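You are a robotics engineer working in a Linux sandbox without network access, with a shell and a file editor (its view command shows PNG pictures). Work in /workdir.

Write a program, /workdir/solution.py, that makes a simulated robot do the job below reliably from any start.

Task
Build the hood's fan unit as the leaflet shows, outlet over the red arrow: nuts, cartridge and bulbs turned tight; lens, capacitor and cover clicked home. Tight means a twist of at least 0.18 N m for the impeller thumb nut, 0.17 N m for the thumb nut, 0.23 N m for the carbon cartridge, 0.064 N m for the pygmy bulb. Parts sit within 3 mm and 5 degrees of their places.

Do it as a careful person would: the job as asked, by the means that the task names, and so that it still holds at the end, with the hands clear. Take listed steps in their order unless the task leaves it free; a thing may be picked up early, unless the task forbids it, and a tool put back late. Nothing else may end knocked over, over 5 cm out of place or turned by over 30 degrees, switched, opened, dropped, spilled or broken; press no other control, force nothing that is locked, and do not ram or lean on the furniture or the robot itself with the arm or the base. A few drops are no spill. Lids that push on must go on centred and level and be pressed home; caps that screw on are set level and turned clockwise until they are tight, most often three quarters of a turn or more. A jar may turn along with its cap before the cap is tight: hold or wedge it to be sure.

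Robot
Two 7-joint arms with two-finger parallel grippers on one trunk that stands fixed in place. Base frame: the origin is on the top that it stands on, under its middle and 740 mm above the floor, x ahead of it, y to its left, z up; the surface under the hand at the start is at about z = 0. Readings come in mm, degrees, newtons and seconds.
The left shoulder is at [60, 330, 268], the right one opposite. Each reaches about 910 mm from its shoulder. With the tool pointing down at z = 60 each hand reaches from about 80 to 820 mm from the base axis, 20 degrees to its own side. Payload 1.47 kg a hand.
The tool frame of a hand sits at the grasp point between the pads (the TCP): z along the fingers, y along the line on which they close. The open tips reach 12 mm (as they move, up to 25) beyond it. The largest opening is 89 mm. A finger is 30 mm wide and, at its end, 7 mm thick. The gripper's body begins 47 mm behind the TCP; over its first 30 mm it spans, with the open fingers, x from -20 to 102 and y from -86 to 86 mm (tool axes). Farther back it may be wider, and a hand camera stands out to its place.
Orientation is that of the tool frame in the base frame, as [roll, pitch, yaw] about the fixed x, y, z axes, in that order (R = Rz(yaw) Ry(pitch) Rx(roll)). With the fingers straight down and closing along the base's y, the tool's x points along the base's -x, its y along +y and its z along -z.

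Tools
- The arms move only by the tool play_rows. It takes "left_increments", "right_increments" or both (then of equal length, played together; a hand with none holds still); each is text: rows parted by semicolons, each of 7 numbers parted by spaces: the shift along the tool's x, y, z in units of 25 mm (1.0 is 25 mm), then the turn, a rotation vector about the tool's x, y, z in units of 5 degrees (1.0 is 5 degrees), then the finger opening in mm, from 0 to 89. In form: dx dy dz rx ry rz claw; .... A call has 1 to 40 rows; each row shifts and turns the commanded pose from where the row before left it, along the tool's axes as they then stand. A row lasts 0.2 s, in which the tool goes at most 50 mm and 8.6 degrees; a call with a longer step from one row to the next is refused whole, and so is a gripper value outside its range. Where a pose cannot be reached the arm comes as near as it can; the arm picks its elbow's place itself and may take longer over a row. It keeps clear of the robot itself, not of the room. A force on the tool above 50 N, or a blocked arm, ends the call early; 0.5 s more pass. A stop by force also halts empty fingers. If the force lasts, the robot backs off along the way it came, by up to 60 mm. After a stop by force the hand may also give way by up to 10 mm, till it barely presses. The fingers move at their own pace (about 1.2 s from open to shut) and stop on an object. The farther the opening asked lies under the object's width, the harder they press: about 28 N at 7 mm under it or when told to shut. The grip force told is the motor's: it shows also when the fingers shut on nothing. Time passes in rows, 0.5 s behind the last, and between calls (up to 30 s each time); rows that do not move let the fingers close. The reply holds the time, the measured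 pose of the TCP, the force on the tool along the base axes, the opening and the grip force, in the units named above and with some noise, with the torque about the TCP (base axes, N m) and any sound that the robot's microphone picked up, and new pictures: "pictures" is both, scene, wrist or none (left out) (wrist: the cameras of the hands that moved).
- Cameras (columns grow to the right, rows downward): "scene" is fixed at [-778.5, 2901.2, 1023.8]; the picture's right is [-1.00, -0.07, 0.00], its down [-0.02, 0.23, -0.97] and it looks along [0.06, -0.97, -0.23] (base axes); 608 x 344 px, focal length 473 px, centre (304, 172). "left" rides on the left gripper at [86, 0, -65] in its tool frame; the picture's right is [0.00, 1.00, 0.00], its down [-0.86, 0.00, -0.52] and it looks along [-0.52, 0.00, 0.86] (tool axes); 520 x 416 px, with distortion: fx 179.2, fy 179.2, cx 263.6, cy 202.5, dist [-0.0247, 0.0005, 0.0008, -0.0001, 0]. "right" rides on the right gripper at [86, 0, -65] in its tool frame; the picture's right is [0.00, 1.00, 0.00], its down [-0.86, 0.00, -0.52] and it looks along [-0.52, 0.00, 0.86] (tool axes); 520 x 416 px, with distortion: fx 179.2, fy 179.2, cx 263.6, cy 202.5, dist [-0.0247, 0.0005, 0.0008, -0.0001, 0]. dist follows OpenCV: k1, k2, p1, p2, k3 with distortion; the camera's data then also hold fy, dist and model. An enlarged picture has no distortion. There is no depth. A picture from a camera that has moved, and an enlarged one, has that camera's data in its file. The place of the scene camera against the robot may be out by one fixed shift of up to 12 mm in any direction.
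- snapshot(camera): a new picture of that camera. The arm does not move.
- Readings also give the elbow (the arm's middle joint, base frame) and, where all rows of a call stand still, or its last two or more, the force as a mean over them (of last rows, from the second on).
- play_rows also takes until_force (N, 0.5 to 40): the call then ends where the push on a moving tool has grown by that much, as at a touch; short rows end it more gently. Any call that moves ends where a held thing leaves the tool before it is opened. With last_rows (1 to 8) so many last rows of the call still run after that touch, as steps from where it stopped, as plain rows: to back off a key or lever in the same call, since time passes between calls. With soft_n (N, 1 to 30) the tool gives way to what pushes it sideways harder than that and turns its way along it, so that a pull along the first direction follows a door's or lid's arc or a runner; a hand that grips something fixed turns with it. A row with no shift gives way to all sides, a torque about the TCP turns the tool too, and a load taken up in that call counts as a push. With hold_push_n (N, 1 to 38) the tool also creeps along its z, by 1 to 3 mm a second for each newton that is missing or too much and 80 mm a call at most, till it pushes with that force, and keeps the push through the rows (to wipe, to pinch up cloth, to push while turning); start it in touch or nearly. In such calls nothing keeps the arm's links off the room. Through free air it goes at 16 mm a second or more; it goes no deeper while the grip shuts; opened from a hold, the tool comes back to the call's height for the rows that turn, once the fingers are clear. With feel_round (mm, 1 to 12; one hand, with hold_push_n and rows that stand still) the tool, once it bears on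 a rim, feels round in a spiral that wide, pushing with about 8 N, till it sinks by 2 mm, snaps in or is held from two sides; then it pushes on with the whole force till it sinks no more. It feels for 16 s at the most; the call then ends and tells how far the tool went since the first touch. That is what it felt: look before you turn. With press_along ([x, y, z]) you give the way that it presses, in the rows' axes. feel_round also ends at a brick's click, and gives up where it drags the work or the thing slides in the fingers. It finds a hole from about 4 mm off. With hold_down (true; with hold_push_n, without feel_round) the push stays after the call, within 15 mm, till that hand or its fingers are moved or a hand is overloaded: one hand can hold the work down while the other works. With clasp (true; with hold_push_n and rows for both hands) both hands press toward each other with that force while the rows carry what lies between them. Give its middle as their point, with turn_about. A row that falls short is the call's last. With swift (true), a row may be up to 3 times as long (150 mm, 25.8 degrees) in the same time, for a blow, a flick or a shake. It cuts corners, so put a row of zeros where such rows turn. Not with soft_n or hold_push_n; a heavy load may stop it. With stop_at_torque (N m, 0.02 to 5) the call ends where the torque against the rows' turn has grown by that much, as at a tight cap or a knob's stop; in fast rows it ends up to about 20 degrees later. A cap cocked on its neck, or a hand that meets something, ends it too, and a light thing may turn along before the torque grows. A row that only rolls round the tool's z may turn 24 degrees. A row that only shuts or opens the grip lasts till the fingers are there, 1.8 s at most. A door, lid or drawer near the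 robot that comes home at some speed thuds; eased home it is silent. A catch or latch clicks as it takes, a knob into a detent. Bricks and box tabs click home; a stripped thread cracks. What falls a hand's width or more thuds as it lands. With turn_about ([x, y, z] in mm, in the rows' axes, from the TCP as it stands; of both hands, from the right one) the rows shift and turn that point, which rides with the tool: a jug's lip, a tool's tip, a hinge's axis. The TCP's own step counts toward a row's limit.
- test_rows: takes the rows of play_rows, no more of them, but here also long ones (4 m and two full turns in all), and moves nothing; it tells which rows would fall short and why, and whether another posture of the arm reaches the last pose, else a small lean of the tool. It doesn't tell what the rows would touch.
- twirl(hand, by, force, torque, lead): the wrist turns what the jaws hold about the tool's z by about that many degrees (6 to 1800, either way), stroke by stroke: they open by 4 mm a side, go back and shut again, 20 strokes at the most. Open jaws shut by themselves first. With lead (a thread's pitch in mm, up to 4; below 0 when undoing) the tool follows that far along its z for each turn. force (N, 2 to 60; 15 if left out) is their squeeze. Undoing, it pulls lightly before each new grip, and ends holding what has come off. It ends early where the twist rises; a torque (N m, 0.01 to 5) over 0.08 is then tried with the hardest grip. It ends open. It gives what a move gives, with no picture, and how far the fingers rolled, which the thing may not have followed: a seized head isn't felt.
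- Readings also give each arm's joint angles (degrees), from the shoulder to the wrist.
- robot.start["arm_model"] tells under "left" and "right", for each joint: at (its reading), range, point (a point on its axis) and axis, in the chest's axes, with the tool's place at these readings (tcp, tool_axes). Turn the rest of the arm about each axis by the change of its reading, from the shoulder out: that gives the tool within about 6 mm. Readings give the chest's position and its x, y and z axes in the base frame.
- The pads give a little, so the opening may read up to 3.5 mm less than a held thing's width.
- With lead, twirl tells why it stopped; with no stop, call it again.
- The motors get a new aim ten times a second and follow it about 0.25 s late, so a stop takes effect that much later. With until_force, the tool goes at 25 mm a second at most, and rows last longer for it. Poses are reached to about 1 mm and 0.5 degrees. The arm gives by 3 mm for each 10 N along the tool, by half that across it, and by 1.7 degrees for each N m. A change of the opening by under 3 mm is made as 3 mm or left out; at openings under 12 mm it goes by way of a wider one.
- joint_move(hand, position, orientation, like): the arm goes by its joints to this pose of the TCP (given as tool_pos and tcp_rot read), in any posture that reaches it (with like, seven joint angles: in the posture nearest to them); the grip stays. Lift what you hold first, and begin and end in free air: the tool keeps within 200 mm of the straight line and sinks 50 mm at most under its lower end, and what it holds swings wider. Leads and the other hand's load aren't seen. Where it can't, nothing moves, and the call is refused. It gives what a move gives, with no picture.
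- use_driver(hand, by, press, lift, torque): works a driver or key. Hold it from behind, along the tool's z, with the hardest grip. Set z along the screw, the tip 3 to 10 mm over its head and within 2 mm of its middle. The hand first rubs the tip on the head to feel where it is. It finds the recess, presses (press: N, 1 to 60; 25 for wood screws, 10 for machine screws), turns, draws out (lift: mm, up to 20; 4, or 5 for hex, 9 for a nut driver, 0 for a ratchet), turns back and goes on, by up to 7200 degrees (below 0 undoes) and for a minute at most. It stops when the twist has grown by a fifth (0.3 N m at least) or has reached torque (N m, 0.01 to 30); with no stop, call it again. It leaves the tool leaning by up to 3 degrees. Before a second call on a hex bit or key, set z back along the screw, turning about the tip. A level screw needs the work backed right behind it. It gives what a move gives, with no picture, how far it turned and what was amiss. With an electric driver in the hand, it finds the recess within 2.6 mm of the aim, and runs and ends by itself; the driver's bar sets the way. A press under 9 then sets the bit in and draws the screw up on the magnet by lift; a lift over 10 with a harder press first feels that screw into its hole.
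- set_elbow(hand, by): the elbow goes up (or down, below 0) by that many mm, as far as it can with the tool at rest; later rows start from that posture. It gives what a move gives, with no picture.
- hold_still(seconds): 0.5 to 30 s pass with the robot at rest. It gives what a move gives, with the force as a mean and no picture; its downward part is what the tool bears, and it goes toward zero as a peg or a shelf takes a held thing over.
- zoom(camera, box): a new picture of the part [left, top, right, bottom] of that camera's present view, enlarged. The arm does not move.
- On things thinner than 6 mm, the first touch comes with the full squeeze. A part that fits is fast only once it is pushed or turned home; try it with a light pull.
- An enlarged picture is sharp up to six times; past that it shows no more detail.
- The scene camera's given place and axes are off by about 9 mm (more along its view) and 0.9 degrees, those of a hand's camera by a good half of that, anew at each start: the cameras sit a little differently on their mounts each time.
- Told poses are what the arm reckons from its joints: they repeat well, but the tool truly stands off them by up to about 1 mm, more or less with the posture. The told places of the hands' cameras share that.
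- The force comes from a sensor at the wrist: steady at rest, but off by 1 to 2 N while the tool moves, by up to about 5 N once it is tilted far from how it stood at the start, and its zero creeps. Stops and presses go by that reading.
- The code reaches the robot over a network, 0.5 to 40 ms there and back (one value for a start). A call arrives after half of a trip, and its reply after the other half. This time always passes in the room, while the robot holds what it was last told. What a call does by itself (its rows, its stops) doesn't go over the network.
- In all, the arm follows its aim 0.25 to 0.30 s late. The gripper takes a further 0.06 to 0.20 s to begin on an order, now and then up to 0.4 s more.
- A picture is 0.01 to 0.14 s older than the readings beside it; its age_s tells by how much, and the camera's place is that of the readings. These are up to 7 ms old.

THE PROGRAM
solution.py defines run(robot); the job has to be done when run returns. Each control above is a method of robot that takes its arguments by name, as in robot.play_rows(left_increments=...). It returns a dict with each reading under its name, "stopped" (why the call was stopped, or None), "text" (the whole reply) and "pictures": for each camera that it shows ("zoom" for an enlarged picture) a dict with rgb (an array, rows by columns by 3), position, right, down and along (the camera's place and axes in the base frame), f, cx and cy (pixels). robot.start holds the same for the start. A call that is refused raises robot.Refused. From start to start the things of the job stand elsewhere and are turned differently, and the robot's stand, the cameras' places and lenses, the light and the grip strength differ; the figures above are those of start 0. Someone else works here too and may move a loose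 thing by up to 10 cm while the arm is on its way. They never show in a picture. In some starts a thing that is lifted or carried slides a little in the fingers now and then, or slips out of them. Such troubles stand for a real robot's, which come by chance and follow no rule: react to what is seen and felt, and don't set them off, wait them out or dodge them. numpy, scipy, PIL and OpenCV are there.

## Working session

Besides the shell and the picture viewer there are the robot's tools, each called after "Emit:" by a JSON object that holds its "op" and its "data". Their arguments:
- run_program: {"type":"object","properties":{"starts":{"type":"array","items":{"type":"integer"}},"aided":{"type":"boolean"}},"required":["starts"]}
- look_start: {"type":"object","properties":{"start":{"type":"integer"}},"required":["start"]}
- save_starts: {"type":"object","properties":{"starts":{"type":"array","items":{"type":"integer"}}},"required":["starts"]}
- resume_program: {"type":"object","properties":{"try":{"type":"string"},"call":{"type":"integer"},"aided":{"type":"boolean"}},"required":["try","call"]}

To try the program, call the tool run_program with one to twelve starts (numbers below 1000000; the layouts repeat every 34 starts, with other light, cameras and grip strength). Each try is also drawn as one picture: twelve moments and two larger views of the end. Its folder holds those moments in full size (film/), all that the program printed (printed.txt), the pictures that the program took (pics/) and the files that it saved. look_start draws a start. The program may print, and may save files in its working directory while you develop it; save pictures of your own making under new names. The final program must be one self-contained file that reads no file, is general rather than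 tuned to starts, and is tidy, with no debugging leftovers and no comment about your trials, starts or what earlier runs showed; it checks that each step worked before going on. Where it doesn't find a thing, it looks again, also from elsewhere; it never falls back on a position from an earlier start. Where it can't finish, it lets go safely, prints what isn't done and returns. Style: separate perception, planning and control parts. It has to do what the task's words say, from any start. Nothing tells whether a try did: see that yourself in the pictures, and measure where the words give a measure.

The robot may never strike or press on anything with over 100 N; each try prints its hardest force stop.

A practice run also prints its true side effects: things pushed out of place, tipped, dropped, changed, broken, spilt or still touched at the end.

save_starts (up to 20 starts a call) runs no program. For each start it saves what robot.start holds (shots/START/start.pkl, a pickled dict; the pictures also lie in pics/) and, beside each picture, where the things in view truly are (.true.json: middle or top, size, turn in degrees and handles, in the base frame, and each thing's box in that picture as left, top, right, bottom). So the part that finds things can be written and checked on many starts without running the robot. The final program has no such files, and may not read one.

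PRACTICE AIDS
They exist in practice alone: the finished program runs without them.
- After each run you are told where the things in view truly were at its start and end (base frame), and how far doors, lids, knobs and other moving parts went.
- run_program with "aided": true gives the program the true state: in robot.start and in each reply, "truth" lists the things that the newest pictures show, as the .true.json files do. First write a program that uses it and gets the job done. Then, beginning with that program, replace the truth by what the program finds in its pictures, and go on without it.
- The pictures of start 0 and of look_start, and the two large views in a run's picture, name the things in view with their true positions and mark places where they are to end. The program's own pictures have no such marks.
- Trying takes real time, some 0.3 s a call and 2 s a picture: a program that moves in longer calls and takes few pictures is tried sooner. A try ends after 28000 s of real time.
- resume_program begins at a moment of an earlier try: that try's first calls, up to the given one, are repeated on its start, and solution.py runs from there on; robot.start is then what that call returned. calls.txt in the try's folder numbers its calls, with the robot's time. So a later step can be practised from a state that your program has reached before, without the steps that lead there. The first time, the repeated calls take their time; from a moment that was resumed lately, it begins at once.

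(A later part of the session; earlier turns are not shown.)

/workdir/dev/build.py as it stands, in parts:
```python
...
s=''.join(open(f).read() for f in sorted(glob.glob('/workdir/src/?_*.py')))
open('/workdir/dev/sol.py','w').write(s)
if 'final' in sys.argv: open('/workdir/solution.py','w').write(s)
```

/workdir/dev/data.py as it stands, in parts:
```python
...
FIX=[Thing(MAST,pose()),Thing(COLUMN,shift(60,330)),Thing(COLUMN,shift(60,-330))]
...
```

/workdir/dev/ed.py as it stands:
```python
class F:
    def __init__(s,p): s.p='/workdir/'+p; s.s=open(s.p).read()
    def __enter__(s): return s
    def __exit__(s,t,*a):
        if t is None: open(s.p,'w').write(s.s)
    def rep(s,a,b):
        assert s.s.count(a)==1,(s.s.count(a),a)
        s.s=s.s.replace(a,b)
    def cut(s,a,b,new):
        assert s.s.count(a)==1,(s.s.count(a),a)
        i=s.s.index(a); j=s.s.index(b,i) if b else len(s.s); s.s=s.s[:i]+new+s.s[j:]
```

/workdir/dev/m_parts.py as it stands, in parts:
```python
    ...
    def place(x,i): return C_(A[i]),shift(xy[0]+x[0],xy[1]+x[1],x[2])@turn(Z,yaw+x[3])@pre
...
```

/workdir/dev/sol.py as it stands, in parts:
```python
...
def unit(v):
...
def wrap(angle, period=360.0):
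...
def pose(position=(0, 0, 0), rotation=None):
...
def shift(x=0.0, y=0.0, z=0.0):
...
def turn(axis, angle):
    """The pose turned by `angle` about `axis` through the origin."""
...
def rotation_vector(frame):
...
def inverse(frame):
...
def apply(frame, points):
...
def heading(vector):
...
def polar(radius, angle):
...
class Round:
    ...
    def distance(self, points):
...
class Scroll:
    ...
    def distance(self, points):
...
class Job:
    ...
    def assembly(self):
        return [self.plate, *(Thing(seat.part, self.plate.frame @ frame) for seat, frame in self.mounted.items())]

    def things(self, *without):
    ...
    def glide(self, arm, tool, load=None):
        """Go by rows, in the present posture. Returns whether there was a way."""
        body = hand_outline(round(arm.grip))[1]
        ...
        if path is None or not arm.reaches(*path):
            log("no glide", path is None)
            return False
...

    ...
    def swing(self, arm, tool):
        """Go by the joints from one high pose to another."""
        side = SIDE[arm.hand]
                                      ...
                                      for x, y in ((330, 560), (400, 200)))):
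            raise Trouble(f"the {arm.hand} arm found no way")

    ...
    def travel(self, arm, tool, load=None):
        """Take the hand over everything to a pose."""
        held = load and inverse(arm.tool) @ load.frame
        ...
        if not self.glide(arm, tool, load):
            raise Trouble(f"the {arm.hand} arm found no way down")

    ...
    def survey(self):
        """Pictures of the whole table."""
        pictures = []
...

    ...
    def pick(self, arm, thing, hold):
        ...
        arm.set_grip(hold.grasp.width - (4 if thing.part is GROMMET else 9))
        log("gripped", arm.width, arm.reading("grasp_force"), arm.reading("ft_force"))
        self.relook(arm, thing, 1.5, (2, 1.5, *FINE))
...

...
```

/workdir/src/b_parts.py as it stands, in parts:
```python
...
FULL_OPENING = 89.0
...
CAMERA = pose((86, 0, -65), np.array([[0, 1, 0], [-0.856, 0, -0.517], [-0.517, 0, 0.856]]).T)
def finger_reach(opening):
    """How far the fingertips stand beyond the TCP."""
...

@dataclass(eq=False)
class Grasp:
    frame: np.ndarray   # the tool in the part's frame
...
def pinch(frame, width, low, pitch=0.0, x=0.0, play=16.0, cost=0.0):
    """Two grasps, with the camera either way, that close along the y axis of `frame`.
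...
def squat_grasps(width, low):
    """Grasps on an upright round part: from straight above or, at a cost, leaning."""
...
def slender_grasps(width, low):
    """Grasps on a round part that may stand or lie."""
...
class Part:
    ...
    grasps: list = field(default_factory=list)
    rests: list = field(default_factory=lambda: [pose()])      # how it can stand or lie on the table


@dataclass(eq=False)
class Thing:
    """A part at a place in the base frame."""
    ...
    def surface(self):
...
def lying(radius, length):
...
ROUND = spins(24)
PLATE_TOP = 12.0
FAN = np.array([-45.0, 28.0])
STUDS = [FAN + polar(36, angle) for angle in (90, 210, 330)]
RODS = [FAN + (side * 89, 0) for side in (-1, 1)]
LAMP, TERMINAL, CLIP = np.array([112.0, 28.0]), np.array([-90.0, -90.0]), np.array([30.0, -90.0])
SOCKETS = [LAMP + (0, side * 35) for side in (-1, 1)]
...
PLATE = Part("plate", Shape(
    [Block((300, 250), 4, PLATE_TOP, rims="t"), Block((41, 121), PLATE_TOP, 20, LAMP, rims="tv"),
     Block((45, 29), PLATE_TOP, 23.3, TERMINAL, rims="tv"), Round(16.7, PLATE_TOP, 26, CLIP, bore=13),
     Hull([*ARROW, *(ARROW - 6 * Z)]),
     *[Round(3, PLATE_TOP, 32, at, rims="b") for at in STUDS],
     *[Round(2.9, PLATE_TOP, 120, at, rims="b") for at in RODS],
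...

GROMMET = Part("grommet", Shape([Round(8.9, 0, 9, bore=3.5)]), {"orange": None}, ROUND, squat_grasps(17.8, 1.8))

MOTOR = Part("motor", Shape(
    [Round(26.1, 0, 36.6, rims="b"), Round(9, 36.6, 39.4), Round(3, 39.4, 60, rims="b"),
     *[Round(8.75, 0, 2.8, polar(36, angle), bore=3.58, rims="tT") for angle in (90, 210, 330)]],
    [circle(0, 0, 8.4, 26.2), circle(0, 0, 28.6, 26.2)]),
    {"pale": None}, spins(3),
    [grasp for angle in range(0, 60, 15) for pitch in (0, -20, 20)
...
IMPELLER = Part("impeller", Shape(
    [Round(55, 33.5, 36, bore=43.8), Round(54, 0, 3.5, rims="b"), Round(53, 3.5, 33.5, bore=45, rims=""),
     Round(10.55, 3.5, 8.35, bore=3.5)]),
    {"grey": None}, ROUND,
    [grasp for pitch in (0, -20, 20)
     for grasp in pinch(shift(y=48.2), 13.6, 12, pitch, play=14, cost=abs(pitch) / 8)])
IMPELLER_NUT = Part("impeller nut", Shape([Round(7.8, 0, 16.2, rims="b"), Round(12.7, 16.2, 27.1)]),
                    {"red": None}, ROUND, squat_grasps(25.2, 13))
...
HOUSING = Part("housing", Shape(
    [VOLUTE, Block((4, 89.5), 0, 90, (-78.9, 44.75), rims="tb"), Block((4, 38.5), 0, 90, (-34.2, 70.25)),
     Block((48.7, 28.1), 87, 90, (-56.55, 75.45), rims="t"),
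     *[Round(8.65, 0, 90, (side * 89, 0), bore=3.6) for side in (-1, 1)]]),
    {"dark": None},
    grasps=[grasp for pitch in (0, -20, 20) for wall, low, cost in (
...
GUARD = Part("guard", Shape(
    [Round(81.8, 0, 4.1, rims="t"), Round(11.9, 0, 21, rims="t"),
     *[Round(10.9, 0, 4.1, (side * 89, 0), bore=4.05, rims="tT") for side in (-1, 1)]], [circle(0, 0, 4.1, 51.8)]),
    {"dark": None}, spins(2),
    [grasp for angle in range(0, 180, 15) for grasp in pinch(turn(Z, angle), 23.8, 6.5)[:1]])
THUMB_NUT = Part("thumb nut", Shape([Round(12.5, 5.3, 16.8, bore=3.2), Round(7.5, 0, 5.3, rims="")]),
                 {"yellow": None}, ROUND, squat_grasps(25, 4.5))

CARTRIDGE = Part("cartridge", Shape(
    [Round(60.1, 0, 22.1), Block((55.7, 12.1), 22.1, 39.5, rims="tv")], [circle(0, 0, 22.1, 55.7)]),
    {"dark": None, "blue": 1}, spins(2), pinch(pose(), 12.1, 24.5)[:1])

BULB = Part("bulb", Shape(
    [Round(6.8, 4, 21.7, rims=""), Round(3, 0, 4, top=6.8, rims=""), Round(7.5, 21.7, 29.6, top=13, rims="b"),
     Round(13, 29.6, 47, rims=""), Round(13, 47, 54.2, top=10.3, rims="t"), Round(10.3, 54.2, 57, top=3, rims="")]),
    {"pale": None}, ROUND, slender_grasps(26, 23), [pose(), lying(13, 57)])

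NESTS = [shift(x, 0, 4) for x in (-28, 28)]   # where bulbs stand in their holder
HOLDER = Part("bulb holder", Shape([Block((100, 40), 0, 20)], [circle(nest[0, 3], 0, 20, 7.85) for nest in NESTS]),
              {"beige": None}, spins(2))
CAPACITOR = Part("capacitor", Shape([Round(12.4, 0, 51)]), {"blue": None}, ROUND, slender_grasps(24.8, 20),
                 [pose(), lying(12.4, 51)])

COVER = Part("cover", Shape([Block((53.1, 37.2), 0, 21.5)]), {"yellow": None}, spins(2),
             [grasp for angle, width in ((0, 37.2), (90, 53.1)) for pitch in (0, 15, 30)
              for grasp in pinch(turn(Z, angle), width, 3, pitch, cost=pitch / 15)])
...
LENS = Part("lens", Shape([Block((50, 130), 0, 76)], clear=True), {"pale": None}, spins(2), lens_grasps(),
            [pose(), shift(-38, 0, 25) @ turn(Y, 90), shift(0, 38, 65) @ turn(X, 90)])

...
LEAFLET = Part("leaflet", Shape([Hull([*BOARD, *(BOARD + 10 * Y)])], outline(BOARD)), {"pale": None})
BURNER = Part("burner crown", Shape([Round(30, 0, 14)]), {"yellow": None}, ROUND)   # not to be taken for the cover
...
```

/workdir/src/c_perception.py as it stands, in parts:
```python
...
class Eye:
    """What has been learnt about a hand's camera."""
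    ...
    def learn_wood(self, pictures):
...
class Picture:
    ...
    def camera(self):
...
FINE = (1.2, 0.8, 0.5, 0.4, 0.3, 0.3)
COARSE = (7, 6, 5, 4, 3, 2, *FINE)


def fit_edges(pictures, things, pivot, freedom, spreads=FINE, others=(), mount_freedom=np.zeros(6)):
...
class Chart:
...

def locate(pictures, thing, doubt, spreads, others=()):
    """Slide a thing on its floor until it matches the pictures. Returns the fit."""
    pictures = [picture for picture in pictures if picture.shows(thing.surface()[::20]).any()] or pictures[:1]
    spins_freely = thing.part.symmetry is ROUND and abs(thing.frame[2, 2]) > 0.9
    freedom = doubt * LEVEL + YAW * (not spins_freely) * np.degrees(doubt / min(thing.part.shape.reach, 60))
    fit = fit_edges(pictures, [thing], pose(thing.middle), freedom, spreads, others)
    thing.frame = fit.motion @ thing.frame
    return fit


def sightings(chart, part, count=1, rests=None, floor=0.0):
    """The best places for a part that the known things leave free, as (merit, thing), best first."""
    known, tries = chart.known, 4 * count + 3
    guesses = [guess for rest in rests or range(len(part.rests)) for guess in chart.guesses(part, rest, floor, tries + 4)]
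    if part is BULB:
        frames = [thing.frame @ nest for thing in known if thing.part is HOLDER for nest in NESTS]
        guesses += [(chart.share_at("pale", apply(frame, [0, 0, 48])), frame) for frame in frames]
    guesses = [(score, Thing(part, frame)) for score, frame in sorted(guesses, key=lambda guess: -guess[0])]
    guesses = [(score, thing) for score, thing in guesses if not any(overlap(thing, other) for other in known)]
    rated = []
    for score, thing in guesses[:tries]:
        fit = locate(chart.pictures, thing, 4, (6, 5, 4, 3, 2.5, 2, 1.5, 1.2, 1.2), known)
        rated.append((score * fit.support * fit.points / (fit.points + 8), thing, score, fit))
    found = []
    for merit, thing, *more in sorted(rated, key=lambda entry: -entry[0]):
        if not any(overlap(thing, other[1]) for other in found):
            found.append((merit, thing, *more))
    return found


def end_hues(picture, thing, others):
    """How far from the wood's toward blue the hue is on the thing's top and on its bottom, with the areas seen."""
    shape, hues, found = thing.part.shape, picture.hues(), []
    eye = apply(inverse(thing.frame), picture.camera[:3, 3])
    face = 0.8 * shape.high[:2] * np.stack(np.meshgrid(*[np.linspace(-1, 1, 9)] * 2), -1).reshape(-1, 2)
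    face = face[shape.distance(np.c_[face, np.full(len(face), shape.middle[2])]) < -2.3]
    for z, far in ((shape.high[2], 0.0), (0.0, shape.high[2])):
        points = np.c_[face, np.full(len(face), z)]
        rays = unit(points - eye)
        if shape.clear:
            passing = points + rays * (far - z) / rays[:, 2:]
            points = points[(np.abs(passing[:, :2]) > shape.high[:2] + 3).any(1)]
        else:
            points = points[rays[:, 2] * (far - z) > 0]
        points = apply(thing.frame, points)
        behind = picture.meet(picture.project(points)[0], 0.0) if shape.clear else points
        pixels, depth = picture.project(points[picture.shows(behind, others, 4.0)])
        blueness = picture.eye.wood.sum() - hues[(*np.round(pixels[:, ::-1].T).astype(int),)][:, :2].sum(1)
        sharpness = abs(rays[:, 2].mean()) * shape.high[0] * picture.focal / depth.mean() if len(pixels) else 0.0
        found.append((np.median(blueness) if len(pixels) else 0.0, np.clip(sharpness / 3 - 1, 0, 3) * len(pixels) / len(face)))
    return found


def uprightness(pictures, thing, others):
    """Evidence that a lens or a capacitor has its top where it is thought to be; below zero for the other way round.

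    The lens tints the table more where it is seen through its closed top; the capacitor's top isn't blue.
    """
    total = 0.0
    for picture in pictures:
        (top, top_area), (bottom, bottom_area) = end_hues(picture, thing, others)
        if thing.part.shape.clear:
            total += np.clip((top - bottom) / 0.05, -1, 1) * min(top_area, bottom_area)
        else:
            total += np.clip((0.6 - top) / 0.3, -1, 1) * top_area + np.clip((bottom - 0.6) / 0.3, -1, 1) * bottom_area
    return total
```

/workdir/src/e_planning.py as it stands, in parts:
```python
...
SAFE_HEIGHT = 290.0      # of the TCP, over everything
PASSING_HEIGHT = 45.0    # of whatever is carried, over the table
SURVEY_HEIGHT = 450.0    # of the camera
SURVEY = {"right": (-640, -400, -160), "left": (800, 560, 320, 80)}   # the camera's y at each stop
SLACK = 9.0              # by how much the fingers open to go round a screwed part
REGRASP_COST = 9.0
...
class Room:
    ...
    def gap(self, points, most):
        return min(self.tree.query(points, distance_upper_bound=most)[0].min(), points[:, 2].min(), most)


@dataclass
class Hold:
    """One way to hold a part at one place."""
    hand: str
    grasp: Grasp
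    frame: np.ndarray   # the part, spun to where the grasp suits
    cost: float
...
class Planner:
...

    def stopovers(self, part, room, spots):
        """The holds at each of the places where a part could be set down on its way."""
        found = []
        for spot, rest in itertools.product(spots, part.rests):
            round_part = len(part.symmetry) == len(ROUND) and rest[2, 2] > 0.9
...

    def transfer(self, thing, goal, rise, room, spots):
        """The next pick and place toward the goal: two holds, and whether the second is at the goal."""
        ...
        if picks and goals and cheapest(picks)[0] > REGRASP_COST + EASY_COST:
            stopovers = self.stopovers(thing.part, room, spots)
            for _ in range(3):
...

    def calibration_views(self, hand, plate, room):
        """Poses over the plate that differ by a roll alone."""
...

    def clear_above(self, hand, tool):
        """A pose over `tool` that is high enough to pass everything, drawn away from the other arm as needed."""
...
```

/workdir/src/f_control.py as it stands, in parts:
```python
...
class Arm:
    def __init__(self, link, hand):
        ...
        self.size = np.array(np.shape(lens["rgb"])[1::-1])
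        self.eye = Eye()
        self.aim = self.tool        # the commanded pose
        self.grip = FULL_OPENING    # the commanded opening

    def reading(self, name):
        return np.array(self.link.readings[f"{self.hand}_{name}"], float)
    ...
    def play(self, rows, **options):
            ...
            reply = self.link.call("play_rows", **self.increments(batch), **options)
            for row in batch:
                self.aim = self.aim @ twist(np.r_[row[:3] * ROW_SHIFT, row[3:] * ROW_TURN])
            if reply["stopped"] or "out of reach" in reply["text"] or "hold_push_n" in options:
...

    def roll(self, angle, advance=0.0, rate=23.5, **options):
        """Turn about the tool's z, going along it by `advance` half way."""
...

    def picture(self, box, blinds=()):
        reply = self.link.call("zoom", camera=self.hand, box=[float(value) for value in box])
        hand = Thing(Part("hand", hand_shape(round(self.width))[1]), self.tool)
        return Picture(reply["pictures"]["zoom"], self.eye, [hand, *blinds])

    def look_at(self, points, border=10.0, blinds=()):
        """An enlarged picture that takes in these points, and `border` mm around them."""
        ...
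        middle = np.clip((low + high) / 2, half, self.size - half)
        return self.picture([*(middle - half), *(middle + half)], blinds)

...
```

```bash
cd /workdir/dev; cat > /tmp/e.py <<'E'
import sys; sys.path.insert(0,'/workdir/dev')
from ed import F
with F('src/b_parts.py') as f:
    f.rep('''    rests: list = field(default_factory=lambda: [pose()])      # how it can stand or lie on the table
''','''    rests: list = field(default_factory=lambda: [pose()])      # how it can stand or lie on the table
    squeeze: float = 9.0                                       # how far under its width the fingers aim
    ends_alike: bool = False                                   # whether its outline leaves open which end is up
''')
    f.rep('''{"orange": None}, ROUND, squat_grasps(17.8, 1.8))''','''{"orange": None}, ROUND, squat_grasps(17.8, 1.8),
               squeeze=4.0)''')
    f.rep("squat_grasps(25, 4.5)","squat_grasps(25, 2.8)")
    f.rep('''[pose(), lying(12.4, 51)])''','''[pose(), lying(12.4, 51)], ends_alike=True)''')
    f.rep('''shift(0, 38, 65) @ turn(X, 90)])''','''shift(0, 38, 65) @ turn(X, 90)], ends_alike=True)''')
    f.rep('''    {"pale": None}, ROUND, slender_grasps(26, 23), [pose(), lying(13, 57)])''','''    {"pale": None}, ROUND, slender_grasps(26, 23) + bulb_cap_grasps(), [lying(13, 57)])''')
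    f.rep('''BULB = Part("bulb"''','''
def bulb_cap_grasps():
    """For a bulb that lies with no room beside its glass."""
    return [grasp for z in (1, -4, -9) for pitch in (0, -20, 20)
            for grasp in pinch(shift(z=z + 4) @ turn(Y, 90), 13.6, -10, pitch, play=11, cost=4.0 - z / 3)]


BULB = Part("bulb"''')
    f.cut('''@dataclass(eq=False)
class Seat:''',None,'''@dataclass(frozen=True)
class Thread:
    twist: float   # N m that make it tight
    pitch: float
    pace: float    # degrees a row while it runs free
    snug: float    # N m at which it no longer does
    step: float    # degrees at a time from there on


@dataclass(eq=False)
class Seat:
    """Where a part belongs on the plate."""
    name: str
    part: Part
    frame: np.ndarray      # in the plate's frame
    entry: float           # how far above it the part first meets its guide
    gap: float = 0.0       # how far above it the part comes to rest until it is turned or pressed
    thread: Thread = None
    clicks: bool = False


STEPS = [
    *[Seat(f"grommet {i + 1}", GROMMET, shift(*at, PLATE_TOP), 20) for i, at in enumerate(STUDS)],
    Seat("motor", MOTOR, shift(*FAN, 21), 11),
    Seat("impeller", IMPELLER, shift(*FAN, 60.3), 21),
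    Seat("impeller nut", IMPELLER_NUT, shift(*FAN, 68.6), 13, 6.0, Thread(0.18, 1.0, 23.5, 0.11, 5.0)),
    Seat("housing", HOUSING, shift(*FAN, PLATE_TOP), 108),
    Seat("guard", GUARD, shift(*FAN, 102), 18),
    *[Seat(f"thumb nut {i + 1}", THUMB_NUT, shift(*at, 106), 14, 6.0, Thread(0.17, 1.0, 23.5, 0.11, 5.0))
      for i, at in enumerate(RODS)],
    Seat("cartridge", CARTRIDGE, shift(*FAN, 106), 18, 3.5, Thread(0.23, 3.0, 4.0, 0.13, 1.5)),
    *[Seat(f"bulb {i + 1}", BULB, shift(*at, 22.5), 17.5, 6.0, Thread(0.064, 2.8, 8.0, 0.07, 3.0))
      for i, at in enumerate(SOCKETS)],
    Seat("cover", COVER, shift(*TERMINAL, PLATE_TOP), 13, 4.0, clicks=True),
    Seat("capacitor", CAPACITOR, shift(*CLIP, PLATE_TOP), 14, 4.0, clicks=True),
    Seat("lens", LENS, shift(*LAMP, PLATE_TOP), 66, 4.0, clicks=True),
]

# What stands on the table at the start, in the order in which it is best told apart.
STOCK = [(LEAFLET, 2), (HOUSING, 1), (GUARD, 1), (CARTRIDGE, 1), (IMPELLER, 1), (MOTOR, 1), (LENS, 1), (BURNER, 1),
         (COVER, 1), (CAPACITOR, 1), (HOLDER, 1), (BULB, 2), (IMPELLER_NUT, 1), (THUMB_NUT, 2), (GROMMET, 3)]
''')
with F('src/c_perception.py') as f:
    f.cut('''def locate(pictures''','''def end_hues''','''def locate(pictures, thing, doubt, spreads, others=()):
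    """Slide a thing on its floor until it matches the pictures. Returns the fit."""
    pictures = [picture for picture in pictures if picture.shows(thing.surface()[::20]).any()] or pictures[:1]
    spins_freely = thing.part.symmetry is ROUND and abs(thing.frame[2, 2]) > 0.9
    freedom = doubt * LEVEL + YAW * (not spins_freely) * np.degrees(doubt / min(thing.part.shape.reach, 60))
    fit = fit_edges(pictures, [thing], pose(thing.middle), freedom, spreads, others)
    thing.frame = fit.motion @ thing.frame
    return fit


def bare_share(pictures, thing, others):
    """The share of a thing that shows as the bare table; None if it is mostly out of sight."""
    points = thing.surface()
    points = points[points[:, 2] > 0.5 * points[:, 2].max()]
    points = points[::1 + len(points) // 150]
    seen = [picture.colours["wood"][(*np.round(picture.project(points[picture.shows(points, others)])[0].T[::-1]).astype(int),)]
            for picture in pictures]
    seen = np.concatenate(seen)
    return seen.mean() / 255 if len(seen) > 0.4 * len(points) else None


def sightings(chart, part, count=1, floor=0.0):
    """The best places for a part that the known things leave free, as (merit, thing), best first."""
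    tries = 4 * count + 3
    guesses = [guess for rest in range(len(part.rests)) for guess in chart.guesses(part, rest, floor, tries + 4)]
    if part is BULB:
        frames = [thing.frame @ nest for thing in chart.known if thing.part is HOLDER for nest in NESTS]
        guesses += [(chart.share_at("pale", apply(frame, [0, 0, 48])), frame) for frame in frames]
    guesses = [(score, Thing(part, frame)) for score, frame in sorted(guesses, key=lambda guess: -guess[0])]
    guesses = [(score, thing) for score, thing in guesses if not any(overlap(thing, other) for other in chart.known)]
    rated = []
    for score, thing in guesses[:tries]:
        fit = locate(chart.pictures, thing, 4, SEARCH, chart.known)
        rated.append((score * fit.support * fit.points / (fit.points + 8), thing))
    found = []
    for merit, thing in sorted(rated, key=lambda entry: -entry[0]):
        if not any(overlap(thing, other) for _, other in found):
            found.append((merit, thing))
    return found


''')
    f.rep('''COARSE = (7, 6, 5, 4, 3, 2, *FINE)
''','''COARSE = (7, 6, 5, 4, 3, 2, *FINE)
SEARCH = (6, 5, 4, 3, 2.5, 2, 1.5, 1.2, 1.2)
''')
    f.cut('''def end_hues''',None,'''def end_hues(picture, thing, others):
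    """How far from the wood's toward blue the hue is on the thing's nearer end and on its farther end."""
    shape, hues, found = thing.part.shape, picture.hues(), []
    eye = apply(inverse(thing.frame), picture.camera[:3, 3])
    face = 0.8 * shape.high[:2] * np.stack(np.meshgrid(*[np.linspace(-1, 1, 9)] * 2), -1).reshape(-1, 2)
    face = face[shape.distance(np.c_[face, np.full(len(face), shape.middle[2])]) < -2.3]
    ends = sorted((0.0, shape.high[2]), key=lambda z: abs(z - eye[2]))
    for z, other in (ends, ends[::-1]):
        points = np.c_[face, np.full(len(face), z)]
        passing = points + (points - eye) * (other - z) / (z - eye[2])
        points = apply(thing.frame, points[(np.abs(passing[:, :2]) > shape.high[:2] + 3).any(1)])
        behind = picture.meet(picture.project(points)[0], 0.0) if shape.clear else points
        columns, rows = np.round(picture.project(points[picture.shows(behind, others, 4.0)])[0].T).astype(int)
        found.append(picture.eye.wood.sum() - np.median(hues[rows, columns, :2].sum(1)) if len(rows) > 12 else np.nan)
    return found


def uprightness(picture, thing, others):
    """From -1 to 1: whether a lens or a capacitor has its top where it is thought to be.

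    The lens tints the table more where it is seen through its closed top; the capacitor's top isn't blue.
    """
    facing = unit(picture.camera[:3, 3] - thing.middle) @ thing.frame[:3, 2]
    near, far = end_hues(picture, thing, others)
    top_is_near = (near - far + 0.11) / 0.08 if thing.part.shape.clear else (0.6 - near) / 0.3
    return np.sign(facing) * np.clip(np.nan_to_num(top_is_near), -1, 1) * (abs(facing) > 0.35)


# =============================================================================
# Perception: what stands where
# =============================================================================

CONVINCING = 0.25        # merit of a sighting
CLUTTER_HEIGHT = 42.0    # taken for whatever isn't known


class World:
    def __init__(self, fixtures):
        self.fixtures, self.table = fixtures, np.array([(-150, -900), (850, 1100)])
        self.plate, self.loose, self.clutter = None, [], np.empty((0, 3))
        self.mounted = {}   # for each seat, the part's pose in the plate's frame

    def assembly(self):
        return [self.plate, *(Thing(seat.part, self.plate.frame @ frame) for seat, frame in self.mounted.items())]

    def things(self, *without):
        return [thing for thing in (*self.assembly(), *self.loose, *self.fixtures) if thing not in without]

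    def room(self, *without):
        return Room(np.concatenate([self.clutter, *(thing.surface() for thing in self.things(*without))]))

    def missing(self):
        """The parts of the stock whose place isn't known, with their number."""
        counts = [(part, count - sum(thing.part is part for thing in self.things())) for part, count in STOCK]
        return {part: count for part, count in counts if count > 0}

    def find_plate(self, pictures):
        self.table = Chart(pictures, self.table).wooden_top()
        found = [thing for merit, thing in sightings(Chart(pictures, self.table), PLATE) if merit > 0.6 * CONVINCING]
        self.plate = found[0] if found else None

    def confirm(self, pictures, thing, doubt, spreads):
        """Refine a thing's place. Returns whether it is there, or None if the pictures don't tell."""
        others, before = self.things(thing), thing.frame
        fit = locate(pictures, thing, doubt, spreads, others)
        bare = bare_share(pictures, thing, others)
        log("confirm", thing.part.name, (thing.frame - before)[:2, 3], fit.support, fit.points, bare)
        there = None if bare is None else bool(bare < 0.5 and fit.support > 0.36)
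        if not there:
            thing.frame = before
        return there

    def review(self, pictures, region=None):
        """Forget the things that have gone from their places, and search for those that are missing."""
        near = [thing for thing in self.loose if region is None or (np.clip(thing.middle[:2], *region) == thing.middle[:2]).all()]
        for thing in near:
            if self.confirm(pictures, thing, 4, SEARCH) is False:
                self.loose.remove(thing)
        chart = Chart(pictures, self.table, region)
        chart.add(self.things())
        for part, count in self.missing().items():
            if region is None or part.grasps or part is HOLDER:
                found = sightings(chart, part, count)
                log("sighted", part.name, [(round(m, 2), t.middle.round()) for m, t in found[:count + 1]])
                found = [thing for merit, thing in found[:count] if merit > CONVINCING]
                self.loose += found
                chart.add(found)
        if region is None:
            self.clutter = self.unexplained(chart)

    def unexplained(self, chart):
        """Points that stand for what is on the table but isn't known."""
        odd = ndimage.binary_opening(chart.count("any", 2) - chart.count("table", 2) > 0.7, np.ones((2, 2)))
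        places = chart.places(2 * np.argwhere(odd[::2, ::2]))
        known = cKDTree(np.concatenate([thing.surface()[:, :2] for thing in self.things()]))
        places = places[(known.query(places)[0] > 22) & (np.clip(places, *(self.table + [[25], [-25]])) == places).all(1)]
        return np.concatenate([np.c_[places, np.full(len(places), z)] for z in np.arange(CLUTTER_HEIGHT, 0, -14)])
''')
with F('src/e_planning.py') as f:
    f.cut('''    def calibration_views''','''    def clear_above''','''    def sweep(self, hand, tool, opening, room, rise):
        """The widest swing that a hand can make about the tool's z, or None."""
        middle, rolls = self.wrist_centred(hand, tool), np.arange(-150.0, 151.0, 10.0)
        tools = [middle @ turn(Z, roll) for roll in rolls]
        costs = self.posture_costs(hand, tools, room, rise)
        clear = [cost < 2 * EASY_COST and room.hand_gap(tool, opening) > 2.5 for tool, cost in zip(tools, costs)]
        runs = [[i for i, _ in run] for free, run in itertools.groupby(enumerate(clear), lambda pair: pair[1]) if free]
        run = max(runs, key=len, default=[])
        return Sweep(hand, middle, rolls[run[0]], rolls[run[-1]], np.mean(costs[run]) + 60 / len(run)) if len(run) > 4 else None

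    def calibration_sweep(self, hand, plate, room):
        """Where a hand can best turn about itself over the plate."""
        options = []
        for x, y in itertools.product((-110, 0, 110), (-90, 0, 90)):
            sweep = self.sweep(hand, pose(apply(plate.frame, [x, y, 155])) @ downward(0), FULL_OPENING, room, 100)
            if sweep:
                options.append((sweep.cost + np.hypot(x, y) / 100 + max(240 + sweep.first - sweep.last, 0) / 10, sweep))
        return min(options, key=lambda option: option[0], default=(0, None))[1]

    def lookouts(self, target, eyes, room):
        """For each place of the camera that is in reach: the cost, hand and pose that best show `target`."""
        found = []
        for eye in eyes:
            tools = [shift(*(eye - apply(downward(yaw), CAMERA[:3, 3]))) @ downward(yaw) for yaw in range(0, 360, 30)]
            slants = [(lambda p: p[:2] / p[2])(apply(inverse(tool @ CAMERA), target)) for tool in tools]
            tools = [tool for tool, (x, y) in zip(tools, slants)
                     if abs(x) < 0.5 and -0.75 < y < 0.2 and room.hand_gap(tool, FULL_OPENING) >= 15]
            options = [(cost, hand, tool) for hand in HANDS if tools
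                       for cost, tool in zip(self.posture_costs(hand, tools, room), tools) if cost < np.inf]
            found += sorted(options, key=lambda option: option[0])[:1]
        return sorted(found, key=lambda option: option[0])

''')
    f.rep('''PASSING_HEIGHT = 45.0    # of whatever is carried, over the table
''','''PASSING_HEIGHT = 45.0    # of whatever is carried, over the table
''')
    f.rep('''SURVEY = {"right": (-640, -400, -160), "left": (800, 560, 320, 80)}   # the camera's y at each stop
''','''SURVEYS = [(340, {"right": (-640, -400, -160), "left": (800, 560, 320, 80)}),   # the camera's x, and its y at each stop
           (440, {"right": (-520, -280, -40), "left": (680, 440, 200)})]
''')
    f.rep('''        return min(self.tree.query(points, distance_upper_bound=most)[0].min(), points[:, 2].min(), most)
''','''        return min(self.tree.query(points, distance_upper_bound=most)[0].min(), points[:, 2].min(), most)

    def free_spots(self):
        """The roomiest places on the right, in the middle and on the left."""
        grid = np.stack(np.meshgrid(np.arange(150, 500, 20.0), np.arange(-500, 700, 20.0)), -1).reshape(-1, 2)
        score = np.minimum(cKDTree(self.points[:, :2]).query(grid)[0], 130) - 0.05 * np.abs(grid[:, 0] - 380)
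        return [grid[np.argmax(np.where((grid[:, 1] >= low) & (grid[:, 1] < high), score, -99))]
                for low, high in ((-500, -200), (-200, 0), (0, 250), (250, 600))]
''')
    f.rep("def stopovers(self, part, room, spots):","def stopovers(self, part, room):")
    f.rep("itertools.product(spots, part.rests)","itertools.product(room.free_spots(), part.rests)")
    f.rep("def transfer(self, thing, goal, rise, room, spots):","def transfer(self, thing, goal, rise, room):")
    f.rep("self.stopovers(thing.part, room, spots)","self.stopovers(thing.part, room)")
with F('src/f_control.py') as f:
    f.cut('''    def roll(self''','''    def picture(self''','''    def holding(self):
        """Whether something keeps the fingers from the opening asked."""
        return self.width > self.grip + 1.5

    def twist(self):
        return self.reading("ft_torque")[2]

    def roll(self, angle, pitch=0.0, pace=23.5, still=0, **options):
        """Turn about the tool's z, following a thread of this pitch."""
        count = int(abs(angle) / pace) + 1
        row = np.r_[0, 0, pitch * angle / 360 / ROW_SHIFT, 0, 0, angle / ROW_TURN] / count
        return self.play([row] * count + [np.zeros(6)] * still, **options)

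    def lower(self, height, force, step=2.5):
        """Go straight down to this height, or until the push has grown by `force`."""
        return self.move(shift(z=height - self.tool[2, 3]) @ self.aim, step=step, until_force=force, still=0)

''')
    f.rep('''        self.eye = Eye()
''','''        self.eye, self.blinds = Eye(), []
''')
    f.rep("def picture(self, box, blinds=()):","def picture(self, box):")
    f.rep("[hand, *blinds])","[hand, *self.blinds])")
    f.rep("def look_at(self, points, border=10.0, blinds=()):","def look_at(self, points, border=10.0):")
    f.rep("*(middle + half)], blinds)","*(middle + half)])")
E
python /tmp/e.py
cat > ../src/h_job.py <<'E'


# =============================================================================
# Control: getting about and looking round
# =============================================================================

def log(*a):
    pass


class Pilot:
    """Moves one arm at a time, with the other parked."""

    def __init__(self, robot):
        link = Link(robot)
        self.arms = {hand: Arm(link, hand) for hand in HANDS}
        self.planner = Planner({hand: arm.kinematics for hand, arm in self.arms.items()})
        self.world = World(self.planner.fixtures)
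        self.parked = set()
        for arm in self.arms.values():
            arm.blinds = self.planner.fixtures

    def glide(self, arm, tool, load=None):
        """Go by rows, in the present posture. Returns whether there was a way."""
        body = hand_outline(round(arm.grip))[1]
        if load:
            body = np.r_[body, apply(load.held, thinned(load.thing.part.shape.surface, 10))]
        path = self.planner.route(arm.hand, arm.aim, arm.joints, tool, body, self.world.room(load and load.thing))
        if path is None or not arm.reaches(*path):
            log("no glide", path is None)
            return False
        arm.go(*path, step=35 if load else 45)
        return True

    def rise(self, arm, load=None):
        above = self.planner.clear_above(arm.hand, arm.aim)
        if np.linalg.norm(above[:3, 3] - arm.aim[:3, 3]) > 20 and not self.glide(arm, above, load):
            arm.move(shift(z=above[2, 3] - arm.aim[2, 3]) @ arm.aim, above)

    def swing(self, arm, tool):
        """Go by the joints from one high pose to another."""
        side = SIDE[arm.hand]
        if not (arm.jump(tool) or any(arm.jump(shift(x, side * y, 340) @ downward(side * 45)) and arm.jump(tool)
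                                      for x, y in ((330, 560), (400, 200)))):
            raise Trouble(f"the {arm.hand} arm found no way")

    def travel(self, arm, tool, load=None):
        """Take the hand over everything to a pose."""
        self.rise(arm, load)
        self.swing(arm, self.planner.clear_above(arm.hand, tool))
        if not self.glide(arm, tool, load):
            raise Trouble(f"the {arm.hand} arm found no way down")

    def park(self, arm):
        if arm.hand not in self.parked:
            self.rise(arm)
            self.swing(arm, parking(arm.hand))
            self.parked.add(arm.hand)

    def use(self, hand):
        """The arm of this hand, with the other out of its way."""
        for other in self.arms.values():
            if other.hand != hand:
                self.park(other)
        self.parked.discard(hand)
        return self.arms[hand]

    def survey(self, x, stops):
        """Pictures of the whole table."""
        pictures = []
        for hand, ys in stops.items():
            arm = self.use(hand)
            arm.grip = FULL_OPENING
            self.rise(arm)
            self.swing(arm, viewpoint(hand, x, ys[0]))
            for y in ys:
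                arm.go(viewpoint(hand, x, y))
                pictures += arm.tiles()
            arm.eye.learn_wood([picture for picture in pictures if picture.eye is arm.eye])
        return pictures

    def calibrate(self, hand):
        """Find how a camera sits on its mount, from views of the plate."""
        arm, plate = self.use(hand), self.world.plate
        sweep = self.planner.calibration_sweep(hand, plate, self.world.room())
        if sweep is None:
            raise Trouble(f"the {hand} hand can't get over the plate")
        views = [sweep.tool @ turn(Z, roll) for roll in np.linspace(max(sweep.first, -120), min(sweep.last, 120), 4)]
        self.travel(arm, shift(z=110) @ views[0])
        pictures = [arm.look_at(plate.surface())]
        for view in views:
            arm.go(view)
            pictures += arm.tiles()
        fit = fit_edges(pictures, [plate], plate.frame, [7, 7, 0.5, 0.1, 0.1, 2], (10, 10, 8, 8, *COARSE),
                        mount_freedom=np.array([5, 5, 5, 0.6, 0.6, 0.6]))
        log("mount", hand, sweep.first, sweep.last, arm.eye.mount[:3, 3], rotation_vector(arm.eye.mount), fit.support)
        plate.frame = fit.motion @ plate.frame
        return fit.support > 0.5

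    def take_stock(self):
        """Find the plate, calibrate the cameras on it, and find everything else."""
        pictures = []
        for x, stops in SURVEYS:
            pictures += self.survey(x, stops)
            if self.world.plate is None:
                self.world.find_plate(pictures)
                if self.world.plate and not all(self.calibrate(hand) for hand in HANDS):
                    self.world.plate = None
            if self.world.plate:
                self.world.review(pictures)
                if not any(part.grasps for part in self.world.missing()):
                    return
        if self.world.plate is None:
            raise Trouble("the plate wasn't found")

    def views(self, target, offsets, count):
        """Take a hand to the easiest few of the places at which its camera has these offsets from `target`."""
        for _, hand, tool in self.planner.lookouts(target, target + np.array(offsets), self.world.room())[:count]:
            arm = self.use(hand)
            arm.grip = FULL_OPENING
            if not self.glide(arm, tool):
                self.travel(arm, tool)
            yield arm

    def look_round(self, place, part):
        """Look afresh at the table round a place, and at all of it if that leaves the part missing."""
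        pictures, region = [], place[:2] + [[-200], [200]]
        for arm in self.views(place * [1, 1, 0], [(*polar(110, angle), 370) for angle in range(0, 360, 72)], 3):
            pictures += arm.tiles()
            self.world.review(pictures, region)
            if part not in self.world.missing():
                return
        for x, stops in SURVEYS:
            self.world.review(self.survey(x, stops))
            if part not in self.world.missing():
                return

    def find_top(self, thing):
        """Look at the ends of a thing, and turn its pose over if its top is at the other one."""
        axis, evidence = thing.frame[:3, 2], 0.0
        angles = range(0, 360, 60) if abs(axis[2]) > 0.9 else heading(axis) + np.array([0, 180, 25, 205, -25, 155])
        for arm in self.views(thing.middle, [(*polar(175, angle), 230) for angle in angles], 3):
            picture = arm.look_at(thing.surface(), 20)
            if self.world.confirm([picture], thing, 4, COARSE) is False:
                raise Trouble(f"the {thing.part.name} isn't where it was")
            evidence += uprightness(picture, thing, self.world.things(thing))
            log("ends", thing.part.name, end_hues(picture, thing, self.world.things(thing)), evidence)
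            if abs(evidence) > 0.7:
                break
        if evidence < 0:
            thing.frame = thing.frame @ shift(z=thing.part.shape.high[2]) @ turn(X, 180)


# =============================================================================
# Control: the job
# =============================================================================

LOOK_HEIGHT = 85.0    # over a grasp
TWIST_MARGIN = 0.085  # N m over what is asked
ATTEMPTS = 7          # for each step


@dataclass
class Load:
    """A part in a hand."""
    arm: Arm
    thing: Thing
    hold: Hold          # how and where it was taken
    held: np.ndarray    # the part in the tool frame

    def follow(self):
        self.thing.frame = self.arm.tool @ self.held

    def tool_for(self, frame):
        return frame @ inverse(self.held)


class Job:
    def __init__(self, robot):
        self.pilot = Pilot(robot)
        self.world, self.planner = self.pilot.world, self.pilot.planner
        self.load = None
        self.place = np.zeros(3)   # where the hand last had to do with a part
        self.right_way_up = []     # things whose ends have been told apart

    # ---- handling a part

    def pick(self, thing, hold):
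        arm, grasp, part = self.pilot.use(hold.hand), hold.grasp, thing.part
        thing.frame, arm.grip = hold.frame, grasp.opening
        self.pilot.travel(arm, shift(z=LOOK_HEIGHT) @ hold.tool)
        tips = apply(hold.tool, [0, 0, finger_reach(grasp.width)])[2]
        for doubt, spreads, height in ((5, COARSE, min(thing.surface()[:, 2].max() - tips + 12, 55)), (2, (3, 2, 1.5, *FINE), 0)):
            if self.world.confirm([arm.look_at(thing.surface(), 2 * doubt + 6)], thing, doubt, spreads) is False:
                raise Trouble(f"the {part.name} isn't where it was")
            tool = thing.frame @ grasp.frame
            if self.world.room(thing).hand_gap(tool, grasp.opening) < 0.3:
                raise Trouble(f"there is no room round the {part.name}")
            if height:
                arm.settle(shift(z=height) @ tool)
        if np.linalg.norm(tool[:2, 3] - arm.tool[:2, 3]) > 1.2:
            arm.settle(shift(z=arm.aim[2, 3] - tool[2, 3]) @ tool)
        arm.lower(tool[2, 3], 6, step=5)
        if arm.tool[2, 3] - tool[2, 3] > 3.5:
            raise Trouble(f"the fingers met something above the {part.name}")
        arm.set_grip(grasp.width - part.squeeze)
        log("gripped", arm.tool[:3, 3] - tool[:3, 3], arm.width, grasp.width, arm.reading("grasp_force"), arm.reading("ft_force"))
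        if not arm.holding() or arm.width > grasp.width + 3:
            arm.set_grip(grasp.opening)
            raise Trouble(f"the fingers missed the {part.name}")
        self.world.confirm([arm.look_at(thing.surface(), 9)], thing, 1.5, (2, 1.5, *FINE))
        hold.frame = thing.frame
        self.load = Load(arm, thing, hold, inverse(arm.tool) @ thing.frame)
        arm.go(shift(z=30) @ arm.aim, step=12)

    def carry(self, frame):
        """Take the part in the hand to a pose. Returns a picture of it there, from which its hold is measured anew."""
        load = self.load
        arm, thing, tool = load.arm, load.thing, load.tool_for(frame)
        if not self.pilot.glide(arm, tool, load):
            self.pilot.travel(arm, tool, load)
        if not arm.holding():
            raise Trouble(f"the {thing.part.name} slipped out")
        load.follow()
        picture = arm.look_at(thing.surface(), 14)
        for freedom, spreads in (([0.7, 0.3, 1.5, 0.7, 2.5, 0.7], (3, 2.5, 2, 1.5, *FINE)), ([4, 0.4, 6, 1, 10, 1], (10, 8, *COARSE))):
            fit = fit_edges([picture], [thing], arm.tool, freedom, spreads, self.world.things(thing))
            change = inverse(arm.tool) @ fit.motion @ arm.tool
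            log("in hand", change[:3, 3], rotation_vector(change), fit.support, fit.points)
            if fit.support > 0.5:
                thing.frame = fit.motion @ thing.frame
                break
        load.held = inverse(arm.tool) @ thing.frame
        return picture

    def let_go(self):
        arm = self.load.arm
        arm.set_grip(self.load.hold.grasp.opening)
        self.load = None
        arm.go(shift(z=60) @ arm.aim, step=20)

    def set_down(self, frame):
        load = self.load
        self.carry(shift(z=15) @ frame)
        tool = load.tool_for(frame)
        load.arm.go(shift(z=7) @ tool)
        load.arm.lower(tool[2, 3] - 5, 3, step=2)
        log("set down", load.arm.tool[2, 3] - tool[2, 3])
        load.thing.frame, self.place = frame, frame[:3, 3]
        self.let_go()

    def insert(self, seat, frame):
        """Put the part in the hand on its seat, spun like `frame`, until it rests."""
        load, plate = self.load, self.world.plate
        arm, spin = load.arm, inverse(plate.frame @ seat.frame) @ frame
        for attempt in range(3):
            close = self.carry(shift(z=seat.entry + 12) @ plate.frame @ seat.frame @ spin)
            self.place = load.thing.middle
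            fit = fit_edges([close, arm.look_at(plate.surface(), 0)], self.world.assembly(), plate.frame,
                            [2, 2, 1, 0, 0, 0.8], (3, 2, 1.5, *FINE), [load.thing])
            log("plate", apply(fit.motion, frame[:3, 3]) - frame[:3, 3], rotation_vector(fit.motion), fit.support, fit.points)
            if fit.support < 0.4:
                raise Trouble("the plate isn't where it was")
            plate.frame = fit.motion @ plate.frame
            tool = load.tool_for(plate.frame @ seat.frame @ spin)
            arm.settle(shift(z=seat.entry + 4) @ tool)
            for force, feel in ((4, 0), (8, 0), (8, 3 + 2 * attempt)):
                if feel:
                    arm.feel_round(feel)
                arm.lower(tool[2, 3] - 3, force)
                log("pushed", force, feel, arm.tool[:3, 3] - tool[:3, 3], arm.reading("ft_force"))
                if not arm.holding():
                    raise Trouble(f"the {seat.part.name} slipped out")
                if arm.tool[2, 3] - tool[2, 3] < seat.gap + 1.8:
                    load.follow()
                    return
            arm.go(shift(z=seat.entry + 12 + tool[2, 3] - arm.aim[2, 3]) @ arm.aim, step=8)
        raise Trouble(f"the {seat.name} doesn't go in")

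    def click(self, seat):
        """Press the part in the hand home. Returns whether it was heard to click."""
        arm = self.load.arm
        for force in (12, 28):
            reply = arm.lower(arm.tool[2, 3] - seat.gap - force / 2.5, force, step=2)
            log("click", force, arm.tool[:3, 3], arm.reading("ft_force"), reply["stopped"], "heard" in reply["text"])
            if arm.heard:
                break
        return arm.heard

    def screw(self, seat):
        """Turn the part in the hand until it is tight. Returns whether it got so."""
        load, thread, part = self.load, seat.thread, seat.part
        arm, thing, grasp = load.arm, load.thing, part.grasps[0]
        goal, room = self.world.plate.frame @ seat.frame, self.world.room(thing)
        thing.frame = pose(thing.frame[:3, 3]) @ turn(Z, heading(thing.frame[:2, 0]))
        sweeps = [self.planner.sweep(hand, goal @ grasp.frame, grasp.width + SLACK, room, 40) for hand in HANDS]
        sweep = min(filter(None, sweeps), key=lambda sweep: sweep.cost + 3 * (sweep.hand != arm.hand), default=None)
        if sweep is None:
            raise Trouble(f"there is no room to turn the {seat.name}")
        log("sweep", sweep.hand, sweep.first, sweep.last, sweep.cost)

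        def next_grip():
            tool = pose(thing.frame[:3, 3] - goal[:3, 3]) @ sweep.tool
            roll = sweep.first + (sweep.roll(thing.frame @ grasp.frame) - sweep.first) % (360 / len(part.symmetry))
            return tool @ turn(Z, sweep.first if part.symmetry is ROUND else roll)

        if sweep.hand != arm.hand or arm.aim[2, 2] > -0.99 or not sweep.first <= sweep.roll(arm.aim) <= sweep.last:
            self.let_go()
            arm = self.pilot.use(sweep.hand)
            arm.grip = grasp.opening
            if not self.pilot.glide(arm, shift(z=45) @ next_grip()):
                self.pilot.travel(arm, shift(z=45) @ next_grip())
            self.measure(arm, thing)
            arm.settle(shift(z=35) @ next_grip())
            arm.lower(next_grip()[2, 3], 6, step=5)
            arm.set_grip(grasp.width - part.squeeze)
        self.load = None

        zeros, twists, snug, steps = [arm.twist()], [], False, 0
        for _ in range(100):
            start = sweep.roll(arm.aim)
            if sweep.last - start < 8:
                arm.set_grip(grasp.width + SLACK)
                zeros.append(arm.twist())
                self.measure(arm, thing)
                arm.roll(sweep.roll(next_grip()) - start)
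                arm.go(next_grip(), still=0)
                arm.set_grip(grasp.width - part.squeeze)
                log("stroke", thing.frame[:3, 3] - goal[:3, 3], arm.width, zeros[-1])
                continue
            if snug:
                arm.roll(thread.step, still=2)
                twists.append(arm.twist() - np.median(zeros))
                snug, steps = len(twists) < 3 or max(twists[-3:]) > 0.035 + 0.1 * thread.twist, steps + 1
            else:
                reply = arm.roll(sweep.last - start, thread.pitch, thread.pace, stop_at_torque=thread.snug)
                snug, twists = bool(reply["stopped"]), [arm.twist() - np.median(zeros)] if reply["stopped"] else [0.0]
            log("turned", sweep.roll(arm.tool) - start, snug, twists[-1], arm.reading("ft_force"))
            thing.frame = thing.frame @ turn(Z, start - sweep.roll(arm.aim))
            slipping = len(twists) > 15 and np.median(twists[-12:]) > 1.05 * thread.twist
            if twists[-1] > thread.twist + TWIST_MARGIN or slipping or steps > 50:
                break
        arm.set_grip(grasp.width + SLACK)
        arm.go(shift(z=60) @ arm.aim, step=20)
        return arm, twists[-1] > thread.twist + TWIST_MARGIN or slipping

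    def measure(self, arm, thing):
        """Measure the height of a part on its guide. Returns the fit."""
        fit = fit_edges([arm.look_at(thing.surface(), 12)], [thing], thing.frame, [0.4, 0.4, 3, 0, 0, 0],
                        (3, 2, 1.5, *FINE), self.world.things(thing))
        if fit.support > 0.36:
            thing.frame = fit.motion @ thing.frame
        return fit

    # ---- the steps

    def attempt(self, seat):
        """Move a part on toward its seat. Returns whether it is fitted."""
        goal = self.world.plate.frame @ seat.frame
        things = [thing for thing in self.world.loose if thing.part is seat.part]
        if not things:
            raise Trouble(f"the {seat.part.name} wasn't found")
        for thing in sorted(things, key=lambda thing: np.linalg.norm(thing.middle - goal[:3, 3])):
            self.place = thing.middle
            if seat.part.ends_alike and thing not in self.right_way_up:
                self.pilot.find_top(thing)
                self.right_way_up.append(thing)
            plan = self.planner.transfer(thing, goal, seat.entry + 15, self.world.room(thing))
            if plan:
                break
        else:
            raise Trouble(f"there is no way to take the {seat.part.name}")
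        taking, placing, final = plan
        log("==", seat.name, taking.hand, seat.part.grasps.index(taking.grasp), taking.cost, placing.cost, final)
        self.pick(thing, taking)
        if not final:
            self.set_down(placing.frame)
            return False
        arm = self.load.arm
        arm.heard = False
        self.insert(seat, placing.frame)
        fast = True
        if seat.thread:
            arm, fast = self.screw(seat)
        else:
            if seat.clicks:
                fast = arm.heard or self.click(seat)
            self.let_go()
        goal = self.world.plate.frame @ seat.frame
        thing.frame = goal @ turn(Z, heading(thing.frame[:2, 0]) - heading(goal[:2, 0]))
        fit = self.measure(arm, thing)
        log("fitted", seat.name, fast, thing.frame[:3, 3] - goal[:3, 3], fit.support, fit.points)
        self.world.loose.remove(thing)
        self.world.mounted[seat] = seat.frame @ turn(Z, heading(thing.frame[:2, 0]) - heading(goal[:2, 0]))
        return True

    def recover(self, part):
        """Put down what is held, and look afresh."""
        load = self.load
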